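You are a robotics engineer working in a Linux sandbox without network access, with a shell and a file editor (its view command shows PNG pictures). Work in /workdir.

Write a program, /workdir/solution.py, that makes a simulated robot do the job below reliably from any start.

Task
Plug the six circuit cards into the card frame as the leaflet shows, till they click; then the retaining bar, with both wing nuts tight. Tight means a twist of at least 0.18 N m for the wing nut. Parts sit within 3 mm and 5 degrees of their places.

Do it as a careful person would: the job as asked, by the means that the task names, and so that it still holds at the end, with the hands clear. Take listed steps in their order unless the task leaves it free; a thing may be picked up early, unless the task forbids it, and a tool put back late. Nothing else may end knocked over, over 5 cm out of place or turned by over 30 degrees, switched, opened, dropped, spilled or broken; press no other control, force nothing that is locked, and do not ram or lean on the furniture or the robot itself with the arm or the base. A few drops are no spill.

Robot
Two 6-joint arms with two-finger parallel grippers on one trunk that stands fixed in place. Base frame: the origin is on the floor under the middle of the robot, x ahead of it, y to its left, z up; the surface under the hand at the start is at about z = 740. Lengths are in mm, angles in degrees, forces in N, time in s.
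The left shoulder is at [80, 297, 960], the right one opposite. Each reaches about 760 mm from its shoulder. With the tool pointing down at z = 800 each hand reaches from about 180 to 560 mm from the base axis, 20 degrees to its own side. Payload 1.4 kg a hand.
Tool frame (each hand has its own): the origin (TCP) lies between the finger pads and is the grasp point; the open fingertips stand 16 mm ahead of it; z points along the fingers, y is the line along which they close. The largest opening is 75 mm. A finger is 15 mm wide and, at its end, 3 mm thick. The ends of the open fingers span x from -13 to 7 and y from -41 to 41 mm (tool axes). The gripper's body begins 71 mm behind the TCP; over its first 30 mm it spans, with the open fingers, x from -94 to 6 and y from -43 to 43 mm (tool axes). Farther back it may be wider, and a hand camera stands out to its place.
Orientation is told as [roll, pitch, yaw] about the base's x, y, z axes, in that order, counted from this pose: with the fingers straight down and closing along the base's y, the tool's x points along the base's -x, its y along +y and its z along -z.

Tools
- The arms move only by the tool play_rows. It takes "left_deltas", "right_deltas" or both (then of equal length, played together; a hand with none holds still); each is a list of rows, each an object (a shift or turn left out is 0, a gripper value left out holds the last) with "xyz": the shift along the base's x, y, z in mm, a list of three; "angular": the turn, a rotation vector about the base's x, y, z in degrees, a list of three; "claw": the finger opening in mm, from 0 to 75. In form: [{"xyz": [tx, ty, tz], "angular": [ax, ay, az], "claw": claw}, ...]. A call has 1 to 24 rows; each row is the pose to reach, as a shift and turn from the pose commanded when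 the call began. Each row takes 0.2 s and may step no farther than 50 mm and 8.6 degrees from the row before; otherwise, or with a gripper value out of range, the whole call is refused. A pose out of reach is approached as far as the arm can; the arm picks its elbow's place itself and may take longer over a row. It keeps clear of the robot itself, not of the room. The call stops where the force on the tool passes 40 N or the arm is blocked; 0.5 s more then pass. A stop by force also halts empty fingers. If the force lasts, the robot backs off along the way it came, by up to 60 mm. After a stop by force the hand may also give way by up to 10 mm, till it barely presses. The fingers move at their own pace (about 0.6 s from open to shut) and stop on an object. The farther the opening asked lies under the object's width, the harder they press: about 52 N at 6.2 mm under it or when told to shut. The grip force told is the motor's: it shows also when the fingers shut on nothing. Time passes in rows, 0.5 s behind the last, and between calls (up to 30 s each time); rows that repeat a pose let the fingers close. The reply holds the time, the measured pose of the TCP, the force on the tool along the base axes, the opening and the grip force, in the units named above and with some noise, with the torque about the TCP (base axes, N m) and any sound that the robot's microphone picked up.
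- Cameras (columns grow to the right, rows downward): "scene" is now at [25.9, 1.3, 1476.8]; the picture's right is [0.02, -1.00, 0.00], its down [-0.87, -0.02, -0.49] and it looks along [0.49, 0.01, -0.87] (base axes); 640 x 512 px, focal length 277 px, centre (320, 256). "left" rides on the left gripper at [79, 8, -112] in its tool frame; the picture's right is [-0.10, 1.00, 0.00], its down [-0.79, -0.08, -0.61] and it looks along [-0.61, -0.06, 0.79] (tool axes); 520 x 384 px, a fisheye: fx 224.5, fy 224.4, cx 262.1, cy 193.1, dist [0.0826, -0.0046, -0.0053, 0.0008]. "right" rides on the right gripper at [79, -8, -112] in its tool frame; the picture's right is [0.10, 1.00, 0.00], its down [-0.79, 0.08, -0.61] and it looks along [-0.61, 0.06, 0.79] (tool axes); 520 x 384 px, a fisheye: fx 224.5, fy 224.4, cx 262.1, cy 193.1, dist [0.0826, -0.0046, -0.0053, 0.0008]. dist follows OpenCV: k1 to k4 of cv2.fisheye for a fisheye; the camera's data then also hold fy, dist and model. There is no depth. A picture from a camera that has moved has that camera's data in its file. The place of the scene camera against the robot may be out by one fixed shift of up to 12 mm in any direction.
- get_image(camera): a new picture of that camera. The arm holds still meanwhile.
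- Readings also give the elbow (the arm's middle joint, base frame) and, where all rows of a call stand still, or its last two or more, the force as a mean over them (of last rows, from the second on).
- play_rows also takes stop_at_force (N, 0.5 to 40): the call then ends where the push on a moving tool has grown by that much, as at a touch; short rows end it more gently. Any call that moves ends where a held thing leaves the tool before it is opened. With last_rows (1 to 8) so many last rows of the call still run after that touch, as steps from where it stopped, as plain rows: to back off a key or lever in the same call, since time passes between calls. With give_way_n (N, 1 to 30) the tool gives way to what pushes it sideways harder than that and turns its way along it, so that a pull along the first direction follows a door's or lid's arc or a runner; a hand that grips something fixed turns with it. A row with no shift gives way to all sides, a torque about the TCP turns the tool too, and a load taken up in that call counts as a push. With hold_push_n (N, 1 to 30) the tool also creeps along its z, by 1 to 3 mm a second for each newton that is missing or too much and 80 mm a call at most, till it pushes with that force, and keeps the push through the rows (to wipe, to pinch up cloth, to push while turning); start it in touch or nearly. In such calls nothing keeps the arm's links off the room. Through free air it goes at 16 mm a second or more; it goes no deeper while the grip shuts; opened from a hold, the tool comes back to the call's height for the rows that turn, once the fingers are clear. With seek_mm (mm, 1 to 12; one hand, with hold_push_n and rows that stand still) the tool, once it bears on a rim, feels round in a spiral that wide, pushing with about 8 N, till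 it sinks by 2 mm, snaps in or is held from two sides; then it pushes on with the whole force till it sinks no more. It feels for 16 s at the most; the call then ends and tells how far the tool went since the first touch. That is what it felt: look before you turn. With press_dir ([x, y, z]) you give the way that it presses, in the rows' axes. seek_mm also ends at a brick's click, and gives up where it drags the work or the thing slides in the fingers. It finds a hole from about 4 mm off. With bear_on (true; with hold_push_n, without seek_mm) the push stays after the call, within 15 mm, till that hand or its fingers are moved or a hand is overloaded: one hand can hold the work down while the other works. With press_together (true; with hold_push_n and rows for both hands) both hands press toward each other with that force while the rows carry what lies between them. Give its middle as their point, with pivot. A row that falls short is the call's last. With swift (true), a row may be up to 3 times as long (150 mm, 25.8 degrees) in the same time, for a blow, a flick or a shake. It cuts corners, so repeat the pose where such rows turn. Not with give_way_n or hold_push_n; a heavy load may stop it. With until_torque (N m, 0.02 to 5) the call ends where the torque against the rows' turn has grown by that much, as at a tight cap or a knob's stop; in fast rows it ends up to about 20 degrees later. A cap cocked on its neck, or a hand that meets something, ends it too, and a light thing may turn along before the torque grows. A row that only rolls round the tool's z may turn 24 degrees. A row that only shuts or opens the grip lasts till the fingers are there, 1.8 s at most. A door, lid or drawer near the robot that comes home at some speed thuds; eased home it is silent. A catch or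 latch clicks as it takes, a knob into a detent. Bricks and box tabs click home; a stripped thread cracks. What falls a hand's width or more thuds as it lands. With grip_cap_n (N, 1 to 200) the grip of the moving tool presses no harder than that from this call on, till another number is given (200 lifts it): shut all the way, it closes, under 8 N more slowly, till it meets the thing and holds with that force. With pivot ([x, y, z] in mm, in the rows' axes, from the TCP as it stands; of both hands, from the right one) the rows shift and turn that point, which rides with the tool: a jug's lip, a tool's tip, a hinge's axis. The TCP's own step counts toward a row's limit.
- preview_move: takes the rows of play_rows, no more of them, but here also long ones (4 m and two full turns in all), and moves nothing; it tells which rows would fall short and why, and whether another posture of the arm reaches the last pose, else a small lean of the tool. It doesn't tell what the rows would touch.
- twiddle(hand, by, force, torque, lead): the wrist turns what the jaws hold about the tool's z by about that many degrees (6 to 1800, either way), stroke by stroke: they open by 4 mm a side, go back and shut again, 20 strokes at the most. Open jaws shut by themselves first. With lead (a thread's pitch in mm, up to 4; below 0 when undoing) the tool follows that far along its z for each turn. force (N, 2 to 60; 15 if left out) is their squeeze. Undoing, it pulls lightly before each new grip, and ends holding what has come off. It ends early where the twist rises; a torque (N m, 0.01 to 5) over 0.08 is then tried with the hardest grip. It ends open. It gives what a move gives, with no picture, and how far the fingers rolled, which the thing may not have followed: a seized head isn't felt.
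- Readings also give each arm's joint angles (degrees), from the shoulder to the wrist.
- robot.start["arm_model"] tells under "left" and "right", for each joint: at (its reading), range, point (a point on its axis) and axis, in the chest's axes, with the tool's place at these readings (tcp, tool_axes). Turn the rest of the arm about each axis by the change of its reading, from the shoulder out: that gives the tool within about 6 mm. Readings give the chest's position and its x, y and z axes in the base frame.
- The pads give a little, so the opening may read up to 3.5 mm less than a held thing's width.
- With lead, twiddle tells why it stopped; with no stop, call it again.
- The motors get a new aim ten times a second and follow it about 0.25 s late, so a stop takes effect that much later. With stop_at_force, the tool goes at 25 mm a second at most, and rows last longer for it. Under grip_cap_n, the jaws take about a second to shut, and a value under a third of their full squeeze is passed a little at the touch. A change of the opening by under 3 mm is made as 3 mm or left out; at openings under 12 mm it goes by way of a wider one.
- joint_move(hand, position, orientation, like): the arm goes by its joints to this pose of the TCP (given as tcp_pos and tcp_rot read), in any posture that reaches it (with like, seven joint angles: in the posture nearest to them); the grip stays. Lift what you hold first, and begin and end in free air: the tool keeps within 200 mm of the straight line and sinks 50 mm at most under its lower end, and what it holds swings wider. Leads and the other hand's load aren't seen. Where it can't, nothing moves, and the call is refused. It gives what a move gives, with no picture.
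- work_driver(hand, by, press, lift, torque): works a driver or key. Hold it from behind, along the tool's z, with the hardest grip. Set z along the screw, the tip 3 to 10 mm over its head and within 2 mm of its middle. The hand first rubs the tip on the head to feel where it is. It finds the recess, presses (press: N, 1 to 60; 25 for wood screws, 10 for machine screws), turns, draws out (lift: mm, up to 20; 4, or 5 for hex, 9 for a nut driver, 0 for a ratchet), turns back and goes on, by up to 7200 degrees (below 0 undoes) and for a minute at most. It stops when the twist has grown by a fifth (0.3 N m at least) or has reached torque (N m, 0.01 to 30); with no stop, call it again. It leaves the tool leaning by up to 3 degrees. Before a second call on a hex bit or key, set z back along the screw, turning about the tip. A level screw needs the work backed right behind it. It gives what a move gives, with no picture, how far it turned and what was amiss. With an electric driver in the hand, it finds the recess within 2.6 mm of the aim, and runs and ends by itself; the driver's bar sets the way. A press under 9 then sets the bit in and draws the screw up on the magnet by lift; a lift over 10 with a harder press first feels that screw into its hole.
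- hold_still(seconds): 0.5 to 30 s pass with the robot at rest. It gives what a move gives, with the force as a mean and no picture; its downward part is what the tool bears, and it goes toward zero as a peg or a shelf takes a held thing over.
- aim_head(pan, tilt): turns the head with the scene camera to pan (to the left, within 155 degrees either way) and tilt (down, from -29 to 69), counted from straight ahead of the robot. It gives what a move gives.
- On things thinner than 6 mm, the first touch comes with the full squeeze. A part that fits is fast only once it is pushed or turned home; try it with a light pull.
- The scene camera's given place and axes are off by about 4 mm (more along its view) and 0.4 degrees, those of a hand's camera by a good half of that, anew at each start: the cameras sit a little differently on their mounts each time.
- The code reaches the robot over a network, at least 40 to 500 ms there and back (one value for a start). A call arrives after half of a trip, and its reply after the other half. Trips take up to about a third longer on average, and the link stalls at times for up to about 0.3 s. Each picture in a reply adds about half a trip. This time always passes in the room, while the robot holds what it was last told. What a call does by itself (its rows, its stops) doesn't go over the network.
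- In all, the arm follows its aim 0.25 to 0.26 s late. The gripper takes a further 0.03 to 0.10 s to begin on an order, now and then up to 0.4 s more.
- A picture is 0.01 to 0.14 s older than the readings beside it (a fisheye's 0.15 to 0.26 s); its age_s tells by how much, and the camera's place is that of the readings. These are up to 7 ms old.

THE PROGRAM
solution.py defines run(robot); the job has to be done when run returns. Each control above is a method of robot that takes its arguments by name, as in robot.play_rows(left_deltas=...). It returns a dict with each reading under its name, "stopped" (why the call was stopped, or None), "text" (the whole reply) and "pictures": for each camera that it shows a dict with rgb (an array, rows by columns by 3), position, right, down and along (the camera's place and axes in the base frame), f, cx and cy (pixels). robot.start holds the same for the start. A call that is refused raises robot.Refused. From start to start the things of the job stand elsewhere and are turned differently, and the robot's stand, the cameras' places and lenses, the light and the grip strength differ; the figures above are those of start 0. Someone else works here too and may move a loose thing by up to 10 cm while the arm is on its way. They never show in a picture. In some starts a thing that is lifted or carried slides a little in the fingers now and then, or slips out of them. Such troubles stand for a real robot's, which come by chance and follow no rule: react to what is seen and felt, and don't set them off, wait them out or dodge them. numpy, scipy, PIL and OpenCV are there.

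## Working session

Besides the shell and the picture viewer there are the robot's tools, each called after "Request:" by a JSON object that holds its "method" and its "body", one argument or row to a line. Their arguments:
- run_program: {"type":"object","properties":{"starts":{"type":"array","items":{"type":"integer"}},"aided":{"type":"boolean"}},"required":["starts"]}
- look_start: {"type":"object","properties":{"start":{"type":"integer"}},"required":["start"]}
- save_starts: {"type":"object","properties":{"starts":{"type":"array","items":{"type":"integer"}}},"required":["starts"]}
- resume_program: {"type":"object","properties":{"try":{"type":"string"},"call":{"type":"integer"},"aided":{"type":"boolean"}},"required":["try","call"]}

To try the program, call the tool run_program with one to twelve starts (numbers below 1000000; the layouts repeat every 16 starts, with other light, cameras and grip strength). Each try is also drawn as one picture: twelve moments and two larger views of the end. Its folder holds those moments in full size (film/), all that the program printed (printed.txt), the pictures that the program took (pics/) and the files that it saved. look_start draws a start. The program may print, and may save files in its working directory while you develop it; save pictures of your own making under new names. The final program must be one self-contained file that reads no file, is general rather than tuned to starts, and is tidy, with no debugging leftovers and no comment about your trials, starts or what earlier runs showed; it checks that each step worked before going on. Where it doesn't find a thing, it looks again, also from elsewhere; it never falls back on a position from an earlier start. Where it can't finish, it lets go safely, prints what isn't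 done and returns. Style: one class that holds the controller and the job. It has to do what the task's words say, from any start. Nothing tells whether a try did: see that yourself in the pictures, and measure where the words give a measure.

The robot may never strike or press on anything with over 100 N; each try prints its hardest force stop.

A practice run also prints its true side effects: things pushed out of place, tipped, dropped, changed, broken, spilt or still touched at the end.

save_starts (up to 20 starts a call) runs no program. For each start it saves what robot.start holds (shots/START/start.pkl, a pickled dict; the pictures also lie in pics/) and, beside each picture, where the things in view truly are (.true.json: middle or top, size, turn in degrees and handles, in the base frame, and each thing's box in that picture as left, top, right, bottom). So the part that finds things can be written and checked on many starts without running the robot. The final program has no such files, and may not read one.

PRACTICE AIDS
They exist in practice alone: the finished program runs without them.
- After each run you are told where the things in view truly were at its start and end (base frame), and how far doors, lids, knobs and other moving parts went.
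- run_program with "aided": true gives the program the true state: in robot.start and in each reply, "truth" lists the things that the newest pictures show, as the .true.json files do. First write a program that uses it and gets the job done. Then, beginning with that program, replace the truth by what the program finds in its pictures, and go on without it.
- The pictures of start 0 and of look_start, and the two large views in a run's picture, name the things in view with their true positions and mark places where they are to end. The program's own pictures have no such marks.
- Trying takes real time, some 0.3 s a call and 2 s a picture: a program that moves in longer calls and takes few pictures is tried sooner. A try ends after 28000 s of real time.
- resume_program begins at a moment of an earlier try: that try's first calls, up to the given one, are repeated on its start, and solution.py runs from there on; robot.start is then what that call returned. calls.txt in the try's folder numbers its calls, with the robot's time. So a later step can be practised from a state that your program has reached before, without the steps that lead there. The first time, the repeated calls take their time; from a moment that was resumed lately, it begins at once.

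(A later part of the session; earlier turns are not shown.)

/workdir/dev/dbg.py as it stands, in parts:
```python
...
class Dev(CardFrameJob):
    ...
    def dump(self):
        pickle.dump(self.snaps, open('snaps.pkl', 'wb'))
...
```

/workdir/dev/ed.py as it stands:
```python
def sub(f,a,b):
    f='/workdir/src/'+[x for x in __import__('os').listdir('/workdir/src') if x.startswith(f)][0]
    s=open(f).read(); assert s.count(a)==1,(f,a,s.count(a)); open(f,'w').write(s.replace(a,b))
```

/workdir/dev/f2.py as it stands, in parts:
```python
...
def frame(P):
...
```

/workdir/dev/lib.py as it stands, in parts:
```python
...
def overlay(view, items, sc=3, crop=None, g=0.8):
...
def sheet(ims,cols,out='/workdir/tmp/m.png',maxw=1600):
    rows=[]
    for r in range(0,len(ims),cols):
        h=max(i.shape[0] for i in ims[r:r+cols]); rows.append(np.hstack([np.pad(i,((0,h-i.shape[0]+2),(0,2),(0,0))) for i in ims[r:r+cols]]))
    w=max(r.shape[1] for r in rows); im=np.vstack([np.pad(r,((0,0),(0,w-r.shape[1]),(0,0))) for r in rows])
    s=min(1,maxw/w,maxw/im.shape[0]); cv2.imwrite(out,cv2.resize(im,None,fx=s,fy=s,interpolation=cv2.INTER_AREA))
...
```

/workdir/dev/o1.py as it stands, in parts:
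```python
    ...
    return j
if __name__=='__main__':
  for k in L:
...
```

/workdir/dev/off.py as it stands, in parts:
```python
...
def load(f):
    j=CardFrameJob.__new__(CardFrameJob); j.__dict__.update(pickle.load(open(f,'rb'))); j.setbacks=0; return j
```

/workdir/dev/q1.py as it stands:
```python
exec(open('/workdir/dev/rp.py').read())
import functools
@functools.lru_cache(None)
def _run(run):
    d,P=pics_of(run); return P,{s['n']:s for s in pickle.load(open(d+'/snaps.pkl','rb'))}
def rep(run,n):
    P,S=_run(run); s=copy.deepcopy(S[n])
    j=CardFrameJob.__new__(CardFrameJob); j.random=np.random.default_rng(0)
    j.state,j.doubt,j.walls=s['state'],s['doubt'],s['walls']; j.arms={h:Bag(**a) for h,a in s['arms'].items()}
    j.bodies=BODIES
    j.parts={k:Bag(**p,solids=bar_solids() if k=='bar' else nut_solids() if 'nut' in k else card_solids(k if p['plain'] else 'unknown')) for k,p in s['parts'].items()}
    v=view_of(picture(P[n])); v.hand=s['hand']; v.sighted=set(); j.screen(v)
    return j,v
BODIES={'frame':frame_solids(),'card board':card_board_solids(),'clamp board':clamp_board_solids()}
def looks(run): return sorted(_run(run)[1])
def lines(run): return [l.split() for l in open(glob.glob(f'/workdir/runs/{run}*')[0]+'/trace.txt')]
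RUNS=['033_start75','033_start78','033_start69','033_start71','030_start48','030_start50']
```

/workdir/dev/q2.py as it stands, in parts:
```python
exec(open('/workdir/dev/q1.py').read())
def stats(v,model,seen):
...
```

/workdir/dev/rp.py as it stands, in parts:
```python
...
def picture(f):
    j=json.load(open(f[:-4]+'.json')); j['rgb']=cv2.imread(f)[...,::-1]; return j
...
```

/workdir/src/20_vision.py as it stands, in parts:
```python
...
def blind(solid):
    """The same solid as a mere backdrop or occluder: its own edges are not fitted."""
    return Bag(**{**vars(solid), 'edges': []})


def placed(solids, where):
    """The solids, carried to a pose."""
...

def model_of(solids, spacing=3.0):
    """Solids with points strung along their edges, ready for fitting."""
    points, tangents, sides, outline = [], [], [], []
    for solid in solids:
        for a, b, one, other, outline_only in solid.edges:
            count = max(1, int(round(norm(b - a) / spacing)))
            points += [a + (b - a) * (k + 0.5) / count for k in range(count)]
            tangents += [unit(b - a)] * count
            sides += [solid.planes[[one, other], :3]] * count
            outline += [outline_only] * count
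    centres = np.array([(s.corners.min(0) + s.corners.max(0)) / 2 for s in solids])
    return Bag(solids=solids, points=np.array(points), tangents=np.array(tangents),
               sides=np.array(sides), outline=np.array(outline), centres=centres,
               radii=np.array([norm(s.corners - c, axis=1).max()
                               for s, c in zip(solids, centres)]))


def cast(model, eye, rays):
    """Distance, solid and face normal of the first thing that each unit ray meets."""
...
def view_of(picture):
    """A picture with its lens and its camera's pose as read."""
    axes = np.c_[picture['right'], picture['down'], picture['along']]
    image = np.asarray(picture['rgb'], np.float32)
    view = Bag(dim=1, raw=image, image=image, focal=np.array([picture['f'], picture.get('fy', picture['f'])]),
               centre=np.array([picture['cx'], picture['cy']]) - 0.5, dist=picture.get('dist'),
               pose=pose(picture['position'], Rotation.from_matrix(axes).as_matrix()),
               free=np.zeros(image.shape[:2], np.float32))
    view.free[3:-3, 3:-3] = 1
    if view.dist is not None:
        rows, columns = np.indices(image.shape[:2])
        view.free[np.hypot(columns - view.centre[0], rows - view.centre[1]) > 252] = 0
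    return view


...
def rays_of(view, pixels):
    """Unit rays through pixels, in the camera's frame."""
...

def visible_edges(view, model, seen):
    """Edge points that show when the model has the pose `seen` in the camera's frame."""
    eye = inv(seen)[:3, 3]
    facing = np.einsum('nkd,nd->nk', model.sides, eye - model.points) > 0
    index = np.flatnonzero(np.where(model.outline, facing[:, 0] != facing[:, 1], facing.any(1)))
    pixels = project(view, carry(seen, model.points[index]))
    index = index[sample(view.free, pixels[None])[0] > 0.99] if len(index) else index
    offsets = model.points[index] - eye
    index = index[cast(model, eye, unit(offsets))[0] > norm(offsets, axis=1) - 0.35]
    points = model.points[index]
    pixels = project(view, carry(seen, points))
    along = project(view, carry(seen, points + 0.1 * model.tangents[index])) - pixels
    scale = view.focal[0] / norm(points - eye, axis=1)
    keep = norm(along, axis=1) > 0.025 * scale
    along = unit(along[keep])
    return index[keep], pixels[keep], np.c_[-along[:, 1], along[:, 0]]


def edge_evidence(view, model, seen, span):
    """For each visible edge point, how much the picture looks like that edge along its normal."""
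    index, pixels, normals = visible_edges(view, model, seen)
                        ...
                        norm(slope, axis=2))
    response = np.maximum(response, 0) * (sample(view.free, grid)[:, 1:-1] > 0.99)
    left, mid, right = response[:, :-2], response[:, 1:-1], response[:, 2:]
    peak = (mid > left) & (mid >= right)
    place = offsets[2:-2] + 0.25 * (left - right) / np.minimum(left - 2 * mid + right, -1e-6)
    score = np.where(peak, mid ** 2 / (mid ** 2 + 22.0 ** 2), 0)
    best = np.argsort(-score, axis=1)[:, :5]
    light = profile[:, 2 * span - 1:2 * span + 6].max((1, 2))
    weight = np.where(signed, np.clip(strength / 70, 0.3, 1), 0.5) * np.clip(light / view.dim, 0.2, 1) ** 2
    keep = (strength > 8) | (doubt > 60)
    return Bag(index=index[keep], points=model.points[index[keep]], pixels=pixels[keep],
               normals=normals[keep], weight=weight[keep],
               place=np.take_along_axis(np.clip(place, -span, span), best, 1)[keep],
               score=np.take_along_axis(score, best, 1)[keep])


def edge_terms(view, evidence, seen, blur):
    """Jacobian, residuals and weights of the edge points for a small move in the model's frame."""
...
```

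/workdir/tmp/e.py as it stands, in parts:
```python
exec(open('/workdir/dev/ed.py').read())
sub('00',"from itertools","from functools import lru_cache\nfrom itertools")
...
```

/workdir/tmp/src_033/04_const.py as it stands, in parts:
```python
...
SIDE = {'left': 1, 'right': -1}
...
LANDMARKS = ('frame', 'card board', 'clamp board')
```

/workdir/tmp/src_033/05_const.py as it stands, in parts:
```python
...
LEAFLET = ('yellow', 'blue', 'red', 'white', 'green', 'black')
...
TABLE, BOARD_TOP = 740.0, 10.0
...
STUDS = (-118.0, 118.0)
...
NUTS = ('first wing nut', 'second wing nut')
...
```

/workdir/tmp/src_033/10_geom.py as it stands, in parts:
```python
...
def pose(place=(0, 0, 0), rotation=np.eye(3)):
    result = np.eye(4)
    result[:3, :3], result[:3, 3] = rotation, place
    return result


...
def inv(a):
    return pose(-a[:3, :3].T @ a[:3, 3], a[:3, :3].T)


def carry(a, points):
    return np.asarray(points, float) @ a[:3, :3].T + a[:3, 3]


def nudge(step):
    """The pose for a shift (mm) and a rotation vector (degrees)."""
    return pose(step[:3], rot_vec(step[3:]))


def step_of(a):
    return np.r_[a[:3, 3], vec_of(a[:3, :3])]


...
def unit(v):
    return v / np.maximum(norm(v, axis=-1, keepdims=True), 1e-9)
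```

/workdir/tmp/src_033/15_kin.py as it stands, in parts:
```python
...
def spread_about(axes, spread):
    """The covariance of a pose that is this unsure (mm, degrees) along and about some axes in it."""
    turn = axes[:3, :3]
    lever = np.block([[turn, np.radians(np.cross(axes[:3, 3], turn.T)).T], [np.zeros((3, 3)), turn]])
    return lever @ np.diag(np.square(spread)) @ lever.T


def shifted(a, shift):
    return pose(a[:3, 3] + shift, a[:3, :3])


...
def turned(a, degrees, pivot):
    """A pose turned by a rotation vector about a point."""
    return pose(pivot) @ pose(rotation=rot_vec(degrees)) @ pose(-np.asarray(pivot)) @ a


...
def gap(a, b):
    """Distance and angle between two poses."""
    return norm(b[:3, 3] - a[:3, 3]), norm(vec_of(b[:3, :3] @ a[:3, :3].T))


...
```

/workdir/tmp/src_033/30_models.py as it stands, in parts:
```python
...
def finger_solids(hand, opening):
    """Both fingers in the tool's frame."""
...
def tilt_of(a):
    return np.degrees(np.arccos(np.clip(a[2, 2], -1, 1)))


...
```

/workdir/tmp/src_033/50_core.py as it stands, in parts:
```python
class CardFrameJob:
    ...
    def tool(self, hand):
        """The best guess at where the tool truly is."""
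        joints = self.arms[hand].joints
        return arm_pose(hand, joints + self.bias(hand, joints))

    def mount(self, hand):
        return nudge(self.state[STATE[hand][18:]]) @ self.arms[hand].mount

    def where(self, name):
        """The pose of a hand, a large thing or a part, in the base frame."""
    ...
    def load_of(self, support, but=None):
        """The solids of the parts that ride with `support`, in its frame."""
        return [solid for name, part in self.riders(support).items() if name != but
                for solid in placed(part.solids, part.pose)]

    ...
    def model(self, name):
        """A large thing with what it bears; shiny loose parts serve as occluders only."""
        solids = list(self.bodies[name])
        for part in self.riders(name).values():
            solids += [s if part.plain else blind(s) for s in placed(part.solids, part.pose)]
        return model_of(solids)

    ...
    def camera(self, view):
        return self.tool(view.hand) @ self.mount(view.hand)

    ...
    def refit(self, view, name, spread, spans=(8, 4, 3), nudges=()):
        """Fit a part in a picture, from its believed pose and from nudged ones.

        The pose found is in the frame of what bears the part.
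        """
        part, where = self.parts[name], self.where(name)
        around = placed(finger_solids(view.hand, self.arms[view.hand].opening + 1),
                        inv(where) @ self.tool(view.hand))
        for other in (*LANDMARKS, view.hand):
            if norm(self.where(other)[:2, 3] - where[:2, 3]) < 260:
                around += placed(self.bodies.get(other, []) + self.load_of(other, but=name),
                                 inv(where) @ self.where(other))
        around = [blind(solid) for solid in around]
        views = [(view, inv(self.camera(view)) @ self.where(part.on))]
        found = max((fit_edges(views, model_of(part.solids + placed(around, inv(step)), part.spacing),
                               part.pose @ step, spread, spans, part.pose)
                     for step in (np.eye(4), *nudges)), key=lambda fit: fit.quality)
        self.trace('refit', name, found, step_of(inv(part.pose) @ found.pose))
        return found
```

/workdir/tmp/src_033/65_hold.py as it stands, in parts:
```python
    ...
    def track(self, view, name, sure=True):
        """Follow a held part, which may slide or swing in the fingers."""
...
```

```bash
cd /workdir && python3 - <<'E'
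exec(open('/workdir/dev/ed.py').read())
sub('20','np.clip(light / view.dim, 0.2, 1)','np.clip(light / 110, 0.2, 1)')
sub('20','''    view = Bag(dim=1, raw=image, image=image, focal=np.array([picture['f'], picture.get('fy', picture['f'])]),
''','''    image = image * np.float32(230 / max(np.percentile(image.max(2), 90), 120))
    view = Bag(raw=image, image=image, focal=np.array([picture['f'], picture.get('fy', picture['f'])]),
''')
E
cat > dev/q4.py <<'E'
exec(open('/workdir/dev/q1.py').read())
def holds(run,kinds):
    S=_run(run)[1]; out=[]; cur=None
    for n in sorted(S):
        held=[k for k,p in S[n]['parts'].items() if p['on'] in SIDE]
        if held and cur and cur[0]==held[0]: cur[1].append(n)
        elif held: cur=(held[0],[n]); out.append(cur)
        else: cur=None
    return [(k,ns,S[ns[1]]['parts'][k]['pose']) for k,ns in out if len(ns)>1 and k in kinds]
def err(name,a,b):
    pts=[(0,-38,8),(0,38,8)] if name in LEAFLET else [(x,0,0) for x in STUDS] if name=='bar' else [(0,0,0)]
    return norm(carry(a,pts)-carry(b,pts),axis=1).max()
if __name__=='__main__':
  rng=np.random.default_rng(0); kinds={'card':LEAFLET,'bar':['bar'],'nut':NUTS}[sys.argv[2]]; res=[]
  for run in RUNS[int(sys.argv[1])::2]:
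    for name,ns,true in holds(run,kinds):
        row=[]
        for i,n in enumerate(ns[:6]):
            j,v=rep(run,n); p=j.parts[name]; p.pose=true.copy(); qs=[]
            j.trace=lambda *t: qs.append(t[2].quality)
            j.track(v,name); e0=err(name,p.pose,true); q0=list(qs)
            a=rng.uniform(0,6.3); p.pose=st=shifted(turned(true,(0,rng.uniform(-6,6),0),(0,0,10)),3*np.array([np.cos(a),0,np.sin(a)])); qs.clear()
            j.track(v,name); e1=err(name,p.pose,true)
            row.append('%s:%.1f|%s:%.1f>%.1f'%('/'.join('%02d'%(100*q) for q in q0),e0,'/'.join('%02d'%(100*q) for q in qs),err(name,st,true),e1)); res.append((e0,e1,i))
        if len(sys.argv)>3: print(run[-2:],name[:3],ns[0],'lean %.0f'%(180-tilt_of(true)),' '.join(row))
  r=np.array(res); print('stay: >1.5: %d >3: %d of %d; recover <1.5: %.2f, at second look %.2f'%((r[:,0]>1.5).sum(),(r[:,0]>3).sum(),len(r),(r[:,1]<1.5).mean(),(r[r[:,2]==1,1]<1.5).mean()))
E
export OMP_NUM_THREADS=1; time (python3 dev/q4.py 0 card v >tmp/a.txt & python3 dev/q4.py 1 card v > tmp/b.txt; wait); cat tmp/a.txt tmp/b.txt | cut -c1-190
```

```text
75 yel 53 lean 22 63/63:0.2|34/63:5.1>0.4 52/52:0.3|44/55:4.3>2.5 50/54:0.3|30/52:8.0>2.0 33/48:3.5|47/50:3.1>3.0
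75 blu 73 lean 16 68/68:0.0|38/69:3.8>0.2 66/65:0.5|43/65:5.4>0.6 67/67:0.3|45/65:4.3>0.3 48/52:0.5|33/49:5.0>0.3
75 red 92 lean 5 73:0.1|70/73:3.4>1.7 77:0.1|74:3.4>2.1 76:0.2|45/73:2.1>0.4 76:0.2|73:2.6>1.8
75 red 114 lean 26 61/60:0.1|24/60:3.9>0.2 60/61:0.3|45/56:9.3>3.7 56/61:0.2|49/60:3.7>1.5 59/67:3.7|46/60:3.3>1.7 59/60:0.3|58/62:4.8>2.9 53/53:0.4|37/57:5.3>4.9
75 whi 159 lean 32 63/63:0.1|44/63:3.0>0.4 50/55:0.7|46/55:1.1>2.5 49/63:3.4|41/54:4.8>3.6 49/54:0.7|33/50:4.5>5.4 51/57:2.2|50/60:2.4>3.2 33/46:0.0|46/44:2.8>2.8
75 gre 184 lean 35 67/68:0.0|47/68:6.4>0.2 65/65:0.4|60/67:2.5>0.4 61/61:0.3|57/63:3.2>2.8 62/62:0.2|48/64:7.6>0.7
69 yel 46 lean 0 80:0.1|72:1.3>2.2 70/70:0.3|31/71:6.3>0.7 71/72:0.4|57/73:6.7>1.0 71/72:0.5|26/70:3.9>1.5
69 blu 66 lean 0 75:0.1|72:3.2>2.4 72:0.2|63/71:7.3>0.9 71/71:0.1|52/71:7.5>0.5 71/71:0.3|31/66:4.3>2.1
69 red 93 lean 0 70/70:0.1|52/71:3.4>0.3 68/68:0.6|63/68:4.0>0.7 65/66:0.6|35/45:5.1>5.1 52/68:2.0|56/61:2.5>1.5
69 whi 114 lean 2 76:0.0|74:3.0>2.1 73:0.5|39/75:1.1>1.3 74:0.4|72:1.5>1.8 78:0.3|72:5.9>4.3
69 gre 134 lean 5 72:0.0|54/69:5.5>0.1 65/65:0.3|49/63:9.2>0.4 65/65:0.3|49/62:7.8>0.5 67/67:0.4|50/63:9.1>0.5 66/66:0.3|58/64:8.2>1.9
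69 bla 159 lean 12 63/63:0.2|55/63:7.2>2.2 66/70:0.3|63/68:6.6>3.1 68/73:1.7|44/69:7.8>2.0 66/71:2.0|52/70:2.9>2.1 70/70:0.4|68/69:2.8>4.5
48 yel 19 lean 0 80:0.1|63/79:6.0>0.1 73:0.1|34/74:8.8>0.5 74:0.2|59/75:7.7>0.4 73:0.4|66/73:3.0>0.7
48 blu 39 lean 0 78:0.0|54/77:3.4>0.1 71/72:0.2|52/71:4.9>0.3 72:0.1|72:3.6>2.1 73:0.1|68/70:3.8>0.9 68/69:0.2|61/69:4.7>1.3
48 red 62 lean 6 74:0.0|69/73:2.2>1.8 71/71:0.2|46/66:2.4>0.3 70/70:0.1|46/70:2.5>0.1 64/66:0.2|58/64:3.5>3.4
48 whi 82 lean 12 69/69:0.2|67/70:3.6>2.1 74:0.3|69/78:4.3>2.3 75:1.8|74:1.3>2.0 76:1.9|42/78:2.0>2.2 74:0.6|71/75:3.4>3.7
48 gre 103 lean 18 65/66:0.1|59/66:2.8>0.1 60/67:2.2|47/61:7.1>2.9 61/68:2.7|53/67:1.7>2.8 62/68:2.8|56/67:1.4>2.9 65/68:0.1|51/66:4.7>0.9
48 bla 126 lean 27 64/67:0.2|60/64:2.6>1.6 73:1.4|72:2.1>1.7 69/75:1.7|71/73:3.5>2.0 70/73:0.2|65/73:3.9>1.0
stay: >1.5: 13 >3: 3 of 81; recover <1.5: 0.46, at second look 0.56
78 yel 19 lean 25 64/64:0.7|55/64:4.9>0.9 54/56:0.8|50/55:4.6>3.2 55/56:0.7|34/58:8.2>1.7 49/55:0.9|33/39:3.3>3.3
78 blu 39 lean 31 63/69:0.5|46/61:4.5>1.0 64/70:0.2|57/68:4.8>1.1 64/67:0.5|61/68:3.8>2.2 73:0.4|55/66:4.4>0.8 55/66:6.2|62/63:3.5>3.9
78 red 72 lean 35 73:0.0|72:3.9>1.5 64/65:0.3|59/65:3.5>2.5 64/66:0.4|62/66:3.8>3.9 46/64:6.1|53/72:3.7>16.4
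78 whi 99 lean 45 65/70:0.2|50/65:8.8>0.5 42/58:2.9|48/57:4.2>2.7 43/54:1.7|60/53:2.8>3.1 50/55:1.4|53/53:4.1>2.3 48/52:0.6|39/54:5.0>1.9 53/54:1.5|54/56:3.7>3.1
78 gre 182 lean 1 72:0.1|70/71:1.5>1.5 72:0.1|69/73:5.3>0.7 72:0.3|57/71:5.0>0.5 71/72:0.3|57/72:3.4>0.4 70/72:0.3|68/70:3.6>2.3
78 gre 212 lean 16 74:0.1|38/72:7.0>0.3 71/71:0.3|62/72:3.5>1.0 70/71:0.3|49/68:3.9>1.0 65/67:0.4|54/67:7.2>1.2
78 bla 235 lean 5 78:0.1|72:1.5>1.9 73:0.3|40/74:6.0>0.7 76:0.4|42/77:6.6>1.0 79:0.0|73:4.0>1.1
78 bla 260 lean 29 80:0.1|77:2.0>1.7 77:0.1|48/76:6.1>0.3 73:0.2|61/73:8.2>0.4 67/68:0.1|56/75:6.0>20.7
71 yel 23 lean 6 78:0.1|63/80:3.2>0.2 78:0.2|77:4.0>0.6 81:0.2|44/81:5.3>0.2 80:0.2|79:2.5>0.9
71 yel 44 lean 44 74:0.1|71/72:3.0>2.3 75:1.0|67/76:3.4>1.2 74:1.1|71/75:0.8>0.9 70/70:1.0|50/70:8.0>1.2 70/71:1.0|48/71:4.5>1.3 70/70:1.0|51/69:9.4>1.3
71 blu 83 lean 5 78:0.1|49/77:7.9>0.6 75:0.1|45/74:9.1>0.4 77:0.1|47/76:8.5>0.2 75:0.1|64/76:6.9>0.3
71 blu 111 lean 29 76:0.1|66/76:6.6>0.2 70/70:0.7|49/72:8.3>0.8 67/75:1.7|68/72:2.7>1.2 67/75:2.6|63/69:3.0>3.1 65/68:0.6|40/69:5.7>12.9 66/69:0.6|56/70:8.1>1.5
71 red 168 lean 35 67/66:0.0|36/67:6.3>0.7 67/69:0.4|66/69:3.1>1.9 69/69:0.5|61/71:3.0>0.7 66/66:0.1|45/67:3.5>0.6
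71 whi 189 lean 24 75:0.1|73:3.8>1.8 75:0.4|74:3.8>1.2 77:0.5|68/77:5.5>0.7 75:0.4|72:1.2>2.4
71 gre 215 lean 20 76:0.1|63/76:3.0>0.6 66/66:0.4|63/67:2.6>1.1 63/67:0.4|59/68:3.6>0.7 58/61:0.4|54/60:3.8>1.6
71 bla 237 lean 16 82:0.1|78:4.3>1.9 68/68:0.5|61/64:1.3>0.6 61/63:0.4|61/62:2.1>1.5 60/62:0.4|56/66:3.1>1.1 61/68:2.0|58/68:2.6>1.7 63/68:0.6|40/54:7.0>2.1
50 yel 24 lean 26 70/70:0.0|68/71:1.5>1.0 62/63:0.3|61/62:1.6>0.3 65/65:0.2|33/63:4.6>0.4 62/64:0.3|58/63:2.7>1.7
50 blu 46 lean 0 77:0.1|72:2.5>1.4 72:0.2|55/73:4.6>0.4 73:0.2|72:3.7>2.0 67/68:0.3|36/69:3.4>1.7
50 red 67 lean 0 70/70:0.0|64/71:3.6>0.0 67/66:0.2|56/67:5.3>0.4 70/70:0.1|66/68:3.1>1.9 55/63:2.2|54/57:5.4>5.3
50 whi 87 lean 0 80:0.1|60/81:6.1>0.2 75:0.2|61/74:6.7>0.3 77:0.2|33/77:5.5>0.4 77:0.3|68/76:6.2>1.1
50 gre 107 lean 0 72:0.1|69/72:2.8>2.2 65/65:0.2|48/64:4.8>0.7 68/67:0.2|57/66:6.0>0.5 60/60:0.5|52/62:3.5>1.2
50 bla 128 lean 1 76:0.0|64/77:2.1>0.2 62/64:0.2|51/62:3.1>0.9 62/63:0.2|34/64:8.5>0.9 48/49:0.4|25/49:4.0>3.3
stay: >1.5: 9 >3: 2 of 98; recover <1.5: 0.63, at second look 0.82
real	0m22.473s
user	0m41.083s
sys	0m0.319s
```

```bash
cd /workdir && python3 - <<'E'
exec(open('/workdir/dev/ed.py').read())
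sub('20','''    keep = norm(along, axis=1) > 0.025 * scale
    along = unit(along[keep])
    return index[keep], pixels[keep], np.c_[-along[:, 1], along[:, 0]]
''','''    keep = norm(along, axis=1) > 0.025 * scale
    normals = unit(np.c_[-along[:, 1], along[:, 0]])
    for aside in (-shy, shy) if shy else ():
        distance, which, _ = cast(model, eye, rays_of(view, pixels + aside * normals) @ seen[:3, :3])
        keep &= model.own[which] | (distance > norm(points - eye, axis=1) - 6)
    return index[keep], pixels[keep], normals[keep]
''')
sub('20','''def visible_edges(view, model, seen):
    """Edge points that show when the model has the pose `seen` in the camera's frame."""''','''def visible_edges(view, model, seen):
    """Edge points that show when the model has the pose `seen` in the camera's frame."""
    shy = model.shy''')
sub('20','''def model_of(solids, spacing=3.0):''','''def model_of(solids, spacing=3.0, shy=0):''')
sub('20','''outline=np.array(outline), centres=centres,''','''outline=np.array(outline), centres=centres, shy=shy,
               own=np.array([bool(solid.edges) for solid in solids]),''')
sub('50','''inv(step)), part.spacing),''','''inv(step)), part.spacing, SHY),''')
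E
for s in 3 5; do echo "SHY=$s" > src/06_tmp.py; export OMP_NUM_THREADS=1; (python3 dev/q4.py 0 card v >tmp/a.txt & python3 dev/q4.py 1 card v > tmp/b.txt; wait); tail -qn1 tmp/a.txt tmp/b.txt; done; grep -hE "^(75|78 whi|78 red|71 blu|48 gre|69 red)" tmp/a.txt tmp/b.txt | cut -c1-190
```

```text
stay: >1.5: 9 >3: 1 of 81; recover <1.5: 0.49, at second look 0.61
stay: >1.5: 6 >3: 2 of 98; recover <1.5: 0.64, at second look 0.82
stay: >1.5: 9 >3: 1 of 81; recover <1.5: 0.51, at second look 0.67
stay: >1.5: 8 >3: 3 of 98; recover <1.5: 0.66, at second look 0.82
75 yel 53 lean 22 63/65:0.2|34/63:5.1>0.9 54/54:0.2|45/55:4.3>2.5 51/54:0.3|31/54:8.0>1.9 35/51:3.1|51/54:3.1>3.0
75 blu 73 lean 16 69/69:0.1|37/71:3.8>0.7 68/67:0.5|43/67:5.4>0.6 69/69:0.3|45/67:4.3>0.3 51/53:0.5|34/50:5.0>0.2
75 red 92 lean 5 74:0.1|72:3.4>1.8 78:0.2|74:3.4>2.1 76:0.3|44/74:2.1>0.5 76:0.2|74:2.6>2.0
75 red 114 lean 26 61/60:0.1|23/61:3.9>0.6 63/64:0.3|38/60:9.3>0.6 59/60:0.2|52/62:3.7>1.6 63/66:0.3|47/65:3.3>0.7 62/64:0.2|59/63:4.8>2.9 55/57:0.3|35/58:5.3>1.2
75 whi 159 lean 32 62/63:0.1|43/63:3.0>0.8 50/56:0.7|51/53:1.1>1.2 51/56:0.6|41/52:4.8>3.8 49/52:0.6|32/50:4.5>4.0 51/58:1.9|53/56:2.4>3.0 36/43:0.0|42/42:2.8>2.8
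75 gre 184 lean 35 69/70:0.1|48/68:6.4>0.1 68/70:0.3|63/70:2.5>0.3 66/66:0.2|60/65:3.2>2.8 66/68:0.2|50/68:7.6>0.4
69 red 93 lean 0 71/71:0.1|51/71:3.4>0.1 69/70:0.6|66/70:4.0>0.7 66/67:0.6|36/46:5.1>5.1 60/62:0.7|55/61:2.5>2.8
48 gre 103 lean 18 65/66:0.1|58/66:2.8>0.3 59/67:2.4|46/62:7.1>2.8 61/69:2.7|52/68:1.7>2.8 61/69:2.8|61/68:1.4>2.8 65/68:0.1|50/66:4.7>1.3
78 red 72 lean 35 74:0.1|72:3.9>1.5 67/69:0.2|61/67:3.5>2.5 67/70:0.3|66/69:3.8>4.0 49/69:5.0|59/78:3.7>15.7
78 whi 99 lean 45 65/71:0.2|50/64:8.8>0.5 45/53:1.7|51/54:4.2>3.4 53/55:1.6|53/56:2.8>2.3 54/56:1.7|52/53:4.1>2.3 48/53:0.7|47/53:5.0>2.7 53/55:1.6|55/57:3.7>3.1
71 blu 83 lean 5 78:0.1|48/78:7.9>0.4 75:0.1|45/74:9.1>0.5 78:0.1|48/77:8.5>0.3 76:0.1|65/77:6.9>0.5
71 blu 111 lean 29 77:0.1|72:6.6>0.9 72:0.8|50/73:8.3>1.3 72:0.6|69/73:2.7>1.1 71/72:0.6|70/74:3.0>3.0 67/69:0.6|36/73:5.7>14.1 67/69:0.6|60/71:8.1>1.4
```

```bash
cd /workdir && cat > dev/v2.py <<'E'
__name__='x'
exec(open('/workdir/dev/q4.py').read())
def showh(items,crop=(175,105,350,260),sc=3,cols=3):
    ims=[]
    for run,name,n0,idx in items:
        k,ns,true=[h for h in holds(run,[name]) if h[1][0]==n0][0]
        for i in idx:
            j,v=rep(run,ns[i]); p=j.parts[name]; p.pose=true.copy(); j.track(v,name); m=model_of(p.solids,3.0)
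            print(run,name,ns[i],step_of(inv(true)@p.pose))
            ims.append(overlay(v,[(m,inv(j.mount(v.hand))@true),(m,inv(j.mount(v.hand))@p.pose)],sc,crop))
    sheet(ims,cols)
E
python3 -c "
exec(open('/workdir/dev/v2.py').read())
showh([('030_start48','green',103,[0,1,2]),('033_start78','red',72,[0,2,3]),('033_start78','white',99,[0,1,3])])"
```

```text
030_start48 green 103 [-0.06  0.    0.06 -0.01  0.09  0.05]
030_start48 green 105 [ 2.23 -0.16  1.28 -0.11 -2.78  0.14]
030_start48 green 108 [ 2.72 -0.25  1.3  -0.25 -3.2  -0.19]
033_start78 red 72 [-0.07 -0.02  0.08 -0.01 -0.01  0.03]
033_start78 red 79 [-0.24  0.18  0.04  0.15  0.12 -0.05]
033_start78 red 84 [-5.49  0.6   0.85  0.4   4.37 -0.09]
033_start78 white 99 [-0.16 -0.01  0.02  0.    0.05  0.03]
033_start78 white 102 [-1.39 -0.06  1.27 -0.06  2.67  0.34]
033_start78 white 108 [ 0.72 -0.03  1.47 -0.05  0.11  0.03]
```

View /workdir/tmp/m.png

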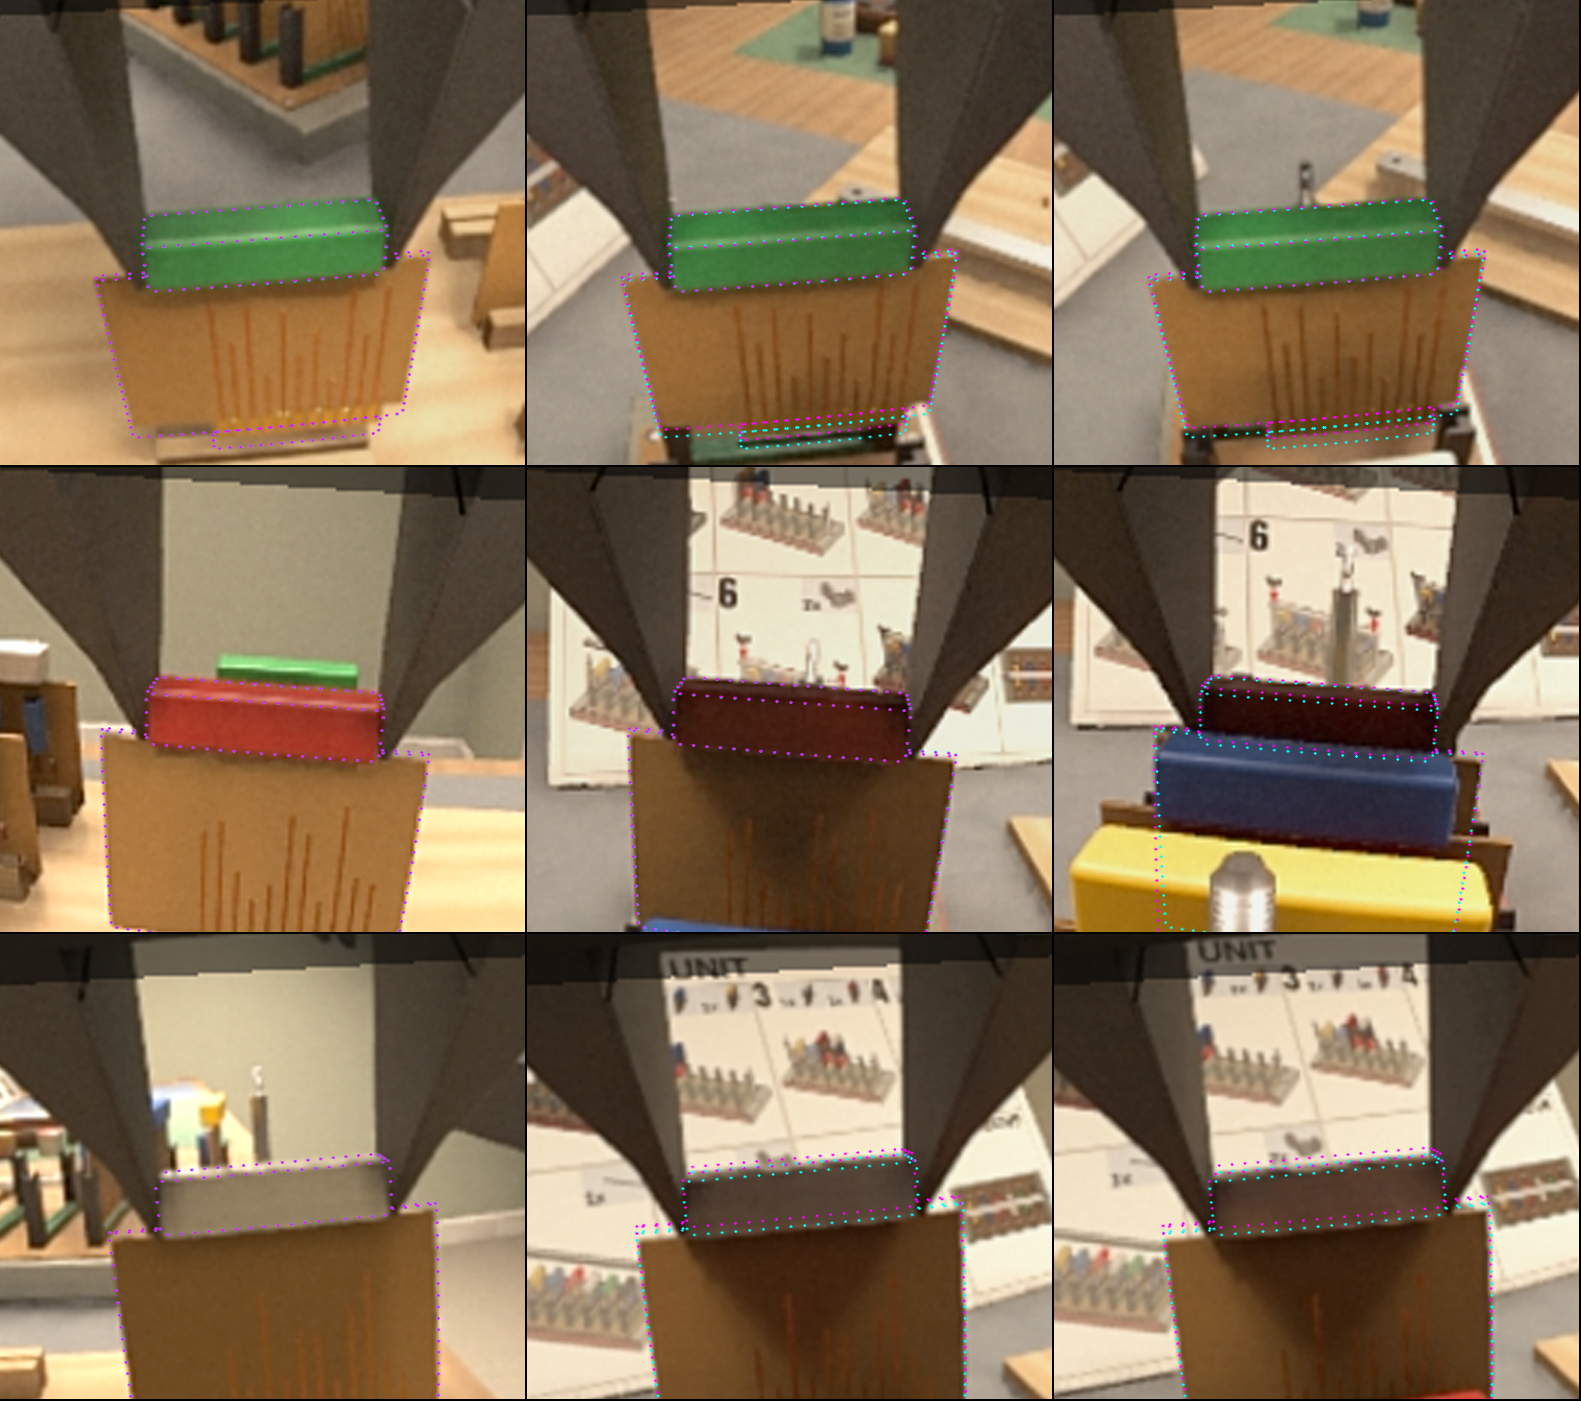

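```bash
cd /workdir && cat > dev/q5.py <<'E'
__name__='x'
exec(open('/workdir/dev/q4.py').read())
def scene_model(j,view,name,p):
    part=j.parts[name]; where=j.where(part.on)@p
    around = placed(finger_solids(view.hand, j.arms[view.hand].opening + 1), inv(where) @ j.tool(view.hand))
    for other in (*LANDMARKS, view.hand):
        if norm(j.where(other)[:2, 3] - where[:2, 3]) < 260:
            around += placed(j.bodies.get(other, []) + j.load_of(other, but=name), inv(where) @ j.where(other))
    return model_of(part.solids+[blind(s) for s in around],part.spacing,SHY)
def joint(run,name,ns,start):
    R=[rep(run,n) for n in ns]; best=None
    for sw in (-3,0,3):
        p=turned(start,(0,sw,0),(0,0,10)); K=np.linalg.inv(spread_about(inv(p)@pose((0,0,10)),[3,1,3,1,5,1]))
        for span in (5,3,3):
            ev=[(v,inv(j.mount(v.hand)),edge_evidence(v,scene_model(j,v,name,p),inv(j.mount(v.hand))@p,span)) for j,v in R]
            for blur in np.geomspace(.55*span,.7,6):
                J,m,w=map(np.concatenate,zip(*[edge_terms(v,e,tc@p,blur) for v,tc,e in ev]))
                W=J.T*w/max(blur,1)**2; p=p@nudge(np.linalg.solve(W@J+K,W@m-K@step_of(inv(start)@p)))
        q=w.sum()/sum(e.weight.sum() for _,_,e in ev)
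        if best is None or q>best[0]: best=(q,p)
    return best[1]
out=[]
for run in RUNS[int(sys.argv[1])::2]:
    for name,ns,true in holds(run,(*LEAFLET,'bar',*NUTS)):
        p=joint(run,name,ns[:3],true); S=_run(run)[1]
        out.append((run,name,ns,p)); print(run[-2:],name[:4],'grip %.1f first %.1f'%(err(name,S[ns[0]]['parts'][name]['pose'],p),err(name,true,p)),end='; ')
pickle.dump(out,open(f'/workdir/tmp/holds{sys.argv[1]}.pkl','wb'))
E
echo "SHY=4" > src/06_tmp.py; export OMP_NUM_THREADS=1; (python3 dev/q5.py 0 >tmp/a.txt & python3 dev/q5.py 1 > tmp/b.txt; wait); cat tmp/a.txt tmp/b.txt
```

```text
75 yell grip 0.7 first 1.7; 75 blue grip 0.4 first 0.3; 75 red grip 1.7 first 0.3; 75 red grip 1.0 first 0.3; 75 whit grip 1.5 first 1.3; 75 gree grip 0.8 first 0.2; 69 yell grip 0.9 first 0.4; 69 blue grip 1.1 first 0.2; 69 red grip 2.3 first 0.8; 69 whit grip 1.1 first 0.7; 69 gree grip 0.8 first 0.4; 69 blac grip 0.4 first 2.1; 69 bar grip 1.0 first 2.2; 69 firs grip 1.9 first 0.6; 69 firs grip 1.1 first 0.2; 48 yell grip 1.2 first 0.2; 48 blue grip 0.5 first 0.2; 48 red grip 0.9 first 0.3; 48 whit grip 1.5 first 2.2; 48 gree grip 0.6 first 2.8; 48 blac grip 0.4 first 1.3; 48 bar grip 0.7 first 0.2; 78 yell grip 0.9 first 0.5; 78 blue grip 1.9 first 0.9; 78 red grip 0.3 first 0.5; 78 whit grip 1.4 first 0.3; 78 gree grip 0.8 first 0.5; 78 gree grip 0.6 first 0.7; 78 blac grip 0.7 first 0.8; 78 blac grip 1.2 first 0.2; 78 bar grip 1.3 first 0.8; 78 firs grip 4.6 first 3.5; 78 firs grip 1.0 first 0.1; 78 seco grip 3.1 first 2.1; 78 seco grip 1.6 first 1.4; 78 seco grip 3.0 first 1.4; 71 yell grip 0.6 first 0.2; 71 yell grip 1.3 first 1.3; 71 blue grip 0.4 first 0.6; 71 blue grip 1.3 first 0.9; 71 red grip 0.3 first 0.8; 71 whit grip 0.5 first 0.9; 71 gree grip 0.6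 first 0.9; 71 blac grip 0.7 first 0.6; 71 bar grip 8.7 first 7.9; 71 firs grip 1.7 first 1.4; 50 yell grip 1.5 first 0.2; 50 blue grip 0.7 first 0.1; 50 red grip 0.8 first 0.4; 50 whit grip 1.4 first 0.2; 50 gree grip 0.5 first 0.4; 50 blac grip 0.4 first 0.5; 50 bar grip 0.4 first 2.1; 50 firs grip 3.9 first 2.9; 50 firs grip 3.6 first 2.9; 50 firs grip 0.8 first 0.3; 50 firs grip 1.7 first 0.9; 50 firs grip 2.3 first 2.0; 50 firs grip 1.5 first 0.8; 
```

```bash
cd /workdir && cat > dev/q6.py <<'E'
__name__='x'
exec(open('/workdir/dev/q4.py').read())
H=pickle.load(open(f'/workdir/tmp/holds{sys.argv[1]}.pkl','rb'))
def variant(mid_at,gain,below,nud):
    def track(self, view, name, i):
        part = self.parts[name]
        pads = inv(part.pose) @ pose((0, 0, 10))
        swings = [turned(np.eye(4), swing * pads[:3, 1], pads[:3, 3]) for swing in (-6, -3, 3, 6)]
        tight = [0.5, 0.3, 0.3, 0.3, 0.4, 0.3] if i not in mid_at else [1.5, 1, 1, 0.7, 1.5, 0.7]
        found = self.refit(view, name, spread_about(pads, tight), (3, 3), swings[1:3] if i in nud else [])
        if found.quality < part.least_quality + below[min(i,2)]:
            moved = self.refit(view, name, spread_about(pads, [3, 1, 3, 1, 5, 1]), (5, 3), swings)
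            found = moved if moved.quality > found.quality + gain[min(i,2)] else found
        if found.quality > part.least_quality - 0.08:
            part.pose = found.pose
    return track
V={'old':variant((0,),(.06,.06,.06),(.17,.17,.17),(0,)),
   'a':variant((0,1),(.06,.04,.12),(.17,1,.17),()),
   'b':variant((0,1,2,3),(.08,.04,.1),(.17,1,.17),()),
   'c':variant((),(.06,.03,.1),(1,1,.17),()),
   'd':variant((1,2,3),(.12,.05,.12),(.17,.17,.17),(1,)),}
res={}
for run,name,ns,true in H:
    if name not in LEAFLET: continue
    S=_run(run)[1]; R=[rep(run,n) for n in ns[:4]]
    R=[r for k,r in enumerate(R) if k==0 or r[0].where(name)[2,3]>TABLE+55 or k<3 and False]
    if len(R)<3: continue
    rng=np.random.default_rng(ns[0]); a=rng.uniform(0,6.3); sw=rng.uniform(-6,6)
    for key,tr in V.items():
        for slide in (None,0,1):
            p=S[ns[0]]['parts'][name]['pose'].copy()
            for i,(j,v) in enumerate(R):
                if i==slide: p=shifted(turned(p,(0,sw,0),(0,0,10)),3*np.array([np.cos(a),0,np.sin(a)]))
                j.parts[name].pose=p; tr(j,v,name,i); p=j.parts[name].pose
            res.setdefault((key,slide),[]).append((err(name,p,true),gap(p,true)[1]))
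pickle.dump(res,open(f'/workdir/tmp/res{sys.argv[1]}.pkl','wb'))
E
export OMP_NUM_THREADS=1; time (python3 dev/q6.py 0 & python3 dev/q6.py 1; wait); cat > dev/q7.py <<'E'
import pickle,numpy as np
np.set_printoptions(precision=1,suppress=True,linewidth=200)
a,b=[pickle.load(open(f'/workdir/tmp/res{i}.pkl','rb')) for i in (0,1)]
for k in a:
    r=np.array(a[k]+b[k]); print(k,len(r),'mm',np.percentile(r[:,0],(50,80,90,100)),'deg',np.percentile(r[:,1],(50,80,90,100)))
E
python3 dev/q7.py
```

```text
('old', None) 35 mm [0.3 0.4 0.7 1.8] deg [0.2 0.4 0.7 2.7]
('old', 0) 35 mm [0.4 0.7 0.9 6.1] deg [0.2 0.5 0.9 4.9]
('old', 1) 35 mm [0.4 1.1 1.6 1.8] deg [0.3 0.5 0.8 2.3]
('a', None) 35 mm [0.3 0.4 0.8 1.8] deg [0.2 0.3 0.8 1.8]
('a', 0) 35 mm [0.3 0.5 1.2 7.1] deg [0.2 0.6 0.8 4.7]
('a', 1) 35 mm [0.5 0.8 1.1 2.1] deg [0.3 0.5 0.9 3.1]
('b', None) 35 mm [0.3 0.7 1.1 1.8] deg [0.2 0.5 0.9 1.8]
('b', 0) 35 mm [0.3 0.9 1.3 7. ] deg [0.3 0.7 0.9 4.7]
('b', 1) 35 mm [0.4 0.7 1.1 2. ] deg [0.3 0.7 1.3 2.5]
('c', None) 35 mm [0.3 0.5 0.6 1.8] deg [0.2 0.5 0.7 2.8]
('c', 0) 35 mm [0.3 0.8 1.1 7. ] deg [0.3 0.5 0.7 4.7]
('c', 1) 35 mm [0.4 0.7 1.4 3.8] deg [0.2 0.5 0.9 4.9]
('d', None) 35 mm [0.3 0.7 1.1 1.7] deg [0.3 0.7 1.  2.3]
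('d', 0) 35 mm [0.3 0.9 1.3 7. ] deg [0.3 0.6 1.  4.7]
('d', 1) 35 mm [0.3 0.8 1.1 1.7] deg [0.3 0.6 1.2 2. ]
real	1m58.693s
user	3m45.277s
sys	0m0.287s
```

```bash
cd /workdir && rm src/06_tmp.py && python3 - <<'E'
exec(open('/workdir/dev/ed.py').read())
sub('50','part.spacing, SHY)','part.spacing, shy=4)')
sub('20','''    """Edge points that show when the model has the pose `seen` in the camera's frame."""
    shy = model.shy''','''    """Edge points that show when the model has the pose `seen` in the camera's frame."""''')
sub('20','(-shy, shy) if shy else ()','(-model.shy, model.shy) if model.shy else ()')
sub('20','''"""Solids with points strung along their edges, ready for fitting."""''','''"""Solids with points strung along their edges; points within `shy` pixels of an occluder go unused."""''')
E
cat > dev/q8.py <<'E'
exec(open('/workdir/dev/q1.py').read())
rng=np.random.default_rng(0); res={}
for run in RUNS[int(sys.argv[1])::2]:
    S=_run(run)[1]; todo=[]
    for l in lines(run):
        if len(l)>3 and l[2]=='refit':
            name=' '.join(l[3:6]) if l[3] in('first','second') else l[3]; n=int(l[0])
            if n in S and name in S[n]['parts'] and S[n]['parts'][name]['on'] not in SIDE and (n,name) not in todo: todo.append((n,name))
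    for n,name in todo:
        if name in LEAFLET and rng.random()<0.6: continue
        j,v=rep(run,n); p=j.parts[name]; kind='card' if name in LEAFLET else 'bar' if name=='bar' else 'nut '+('stud' if p.on=='frame' else 'up' if tilt_of(p.pose)<30 else 'lying')
        q=j.refit(v,name,p.at_rest).quality; a=rng.uniform(0,6.3); p.pose=shifted(p.pose,rng.uniform(15,30)*np.array([np.cos(a),np.sin(a),0]))
        res.setdefault(kind,[]).append((q,j.refit(v,name,p.at_rest).quality))
        if q<0.5: print(run,n,name,round(q,2))
pickle.dump(res,open(f'/workdir/tmp/res{sys.argv[1]}.pkl','wb'))
E
export OMP_NUM_THREADS=1; (python3 dev/q8.py 0 & python3 dev/q8.py 1; wait); python3 - <<'E'
import pickle,numpy as np
np.set_printoptions(precision=2,suppress=True,linewidth=200)
a,b=[pickle.load(open(f'/workdir/tmp/res{i}.pkl','rb')) for i in (0,1)]
for k in {*a,*b}:
    r=np.array(a.get(k,[])+b.get(k,[])); print(k,len(r),'right',np.percentile(r[:,0],(0,10,25,50)),'absent',np.percentile(r[:,1],(50,80,90,100)))
E
```

```text
033_start78 61 red 0.29
033_start78 378 second wing nut 0.23
033_start71 101 blue 0.29
033_start71 353 first wing nut 0.38
033_start71 365 first wing nut 0.37
033_start71 377 first wing nut 0.34
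033_start71 389 first wing nut 0.38
033_start71 401 first wing nut 0.38
033_start71 414 first wing nut 0.4
033_start71 426 first wing nut 0.4
033_start71 438 first wing nut 0.36
nut up 22 right [0.34 0.37 0.39 0.55] absent [0.2  0.25 0.26 0.31]
nut stud 4 right [0.65 0.66 0.67 0.69] absent [0.35 0.37 0.38 0.39]
nut lying 30 right [0.23 0.58 0.64 0.7 ] absent [0.27 0.33 0.37 0.49]
card 47 right [0.29 0.67 0.71 0.76] absent [0.23 0.32 0.37 0.52]
bar 17 right [0.74 0.78 0.81 0.82] absent [0.5  0.66 0.69 0.74]
```

```bash
cd /workdir && grep -E "^(7[89]|8[0-6]) " runs/033_start69/trace.txt | grep -vE "PIC|352.0" | cut -c1-170; cat > dev/v3.py <<'E'
exec(open('/workdir/dev/q1.py').read())
def showl(items,sc=1.5,cols=2,crop=(0,0,520,384)):
    ims=[]
    for run,n,name in items:
        j,v=rep(run,n)
        m=j.model(name) if name in LANDMARKS else model_of(j.parts[name].solids,2.0)
        ims.append(overlay(v,[(m,inv(j.camera(v))@j.where(name))],sc,crop))
    sheet(ims,cols)
E
python3 -c "
exec(open('/workdir/dev/v3.py').read())
r='033_start69'
showl([(r,83,'red'),(r,197,'clamp board'),(r,209,'clamp board'),(r,211,'clamp board')])"
```

```text
78 160s SAVE before red 78 wall 141 cpu 8
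78 160s grip red 0.00 ('left', 0, 0) None
79 162s route 0.00 1 21
81 167s sight card board q0.65 n1191 [-1.26 -1.52 -0.4 -0.72 0.75 -0.19] 16.33
81 167s sight frame q0.78 n32 [ 0.36 1.08 -0.51 -0.03 0.01 -0.09] 2.98
81 167s sight clamp board q0.00 n0 [0. 0. 0. 0. 0. 0.] 0.00
81 167s refit red q0.68 n186 [ 0.47 -0.5 -0.11 -0.03 -0.81 0.13]
82 171s miss [[-0.54 0.09 0.08]] [ 0.02 -0.13 0.2 -0.39 -0.02 -0.18]
83 171s sight card board q0.61 n1003 [ 0.13 0.13 0.24 -0.14 0.31 0.04] 2.55
83 171s sight frame q0.70 n24 [ 0.67 1.03 -0.49 0. -0. -0.09] 2.23
83 171s sight clamp board q0.00 n0 [0. 0. 0. 0. 0. 0.] 0.00
83 171s refit red q0.54 n166 [ 0.28 -0.04 -0.14 0.04 -0.31 -0.06]
83 171s LOST LookupError('the red is not where it was')
83 171s route 0.00 1 21
85 178s sight card board q0.66 n749 [-0.23 -0.96 -1.08 -0.23 -0.07 -0.09] 1.40
85 178s sight frame q0.70 n2388 [ 0.92 1.03 -1.76 0.32 0.13 0.32] 7.26
85 178s grip red 0.00 ('left', 0, 0) None
86 179s route 0.00 0 14
```

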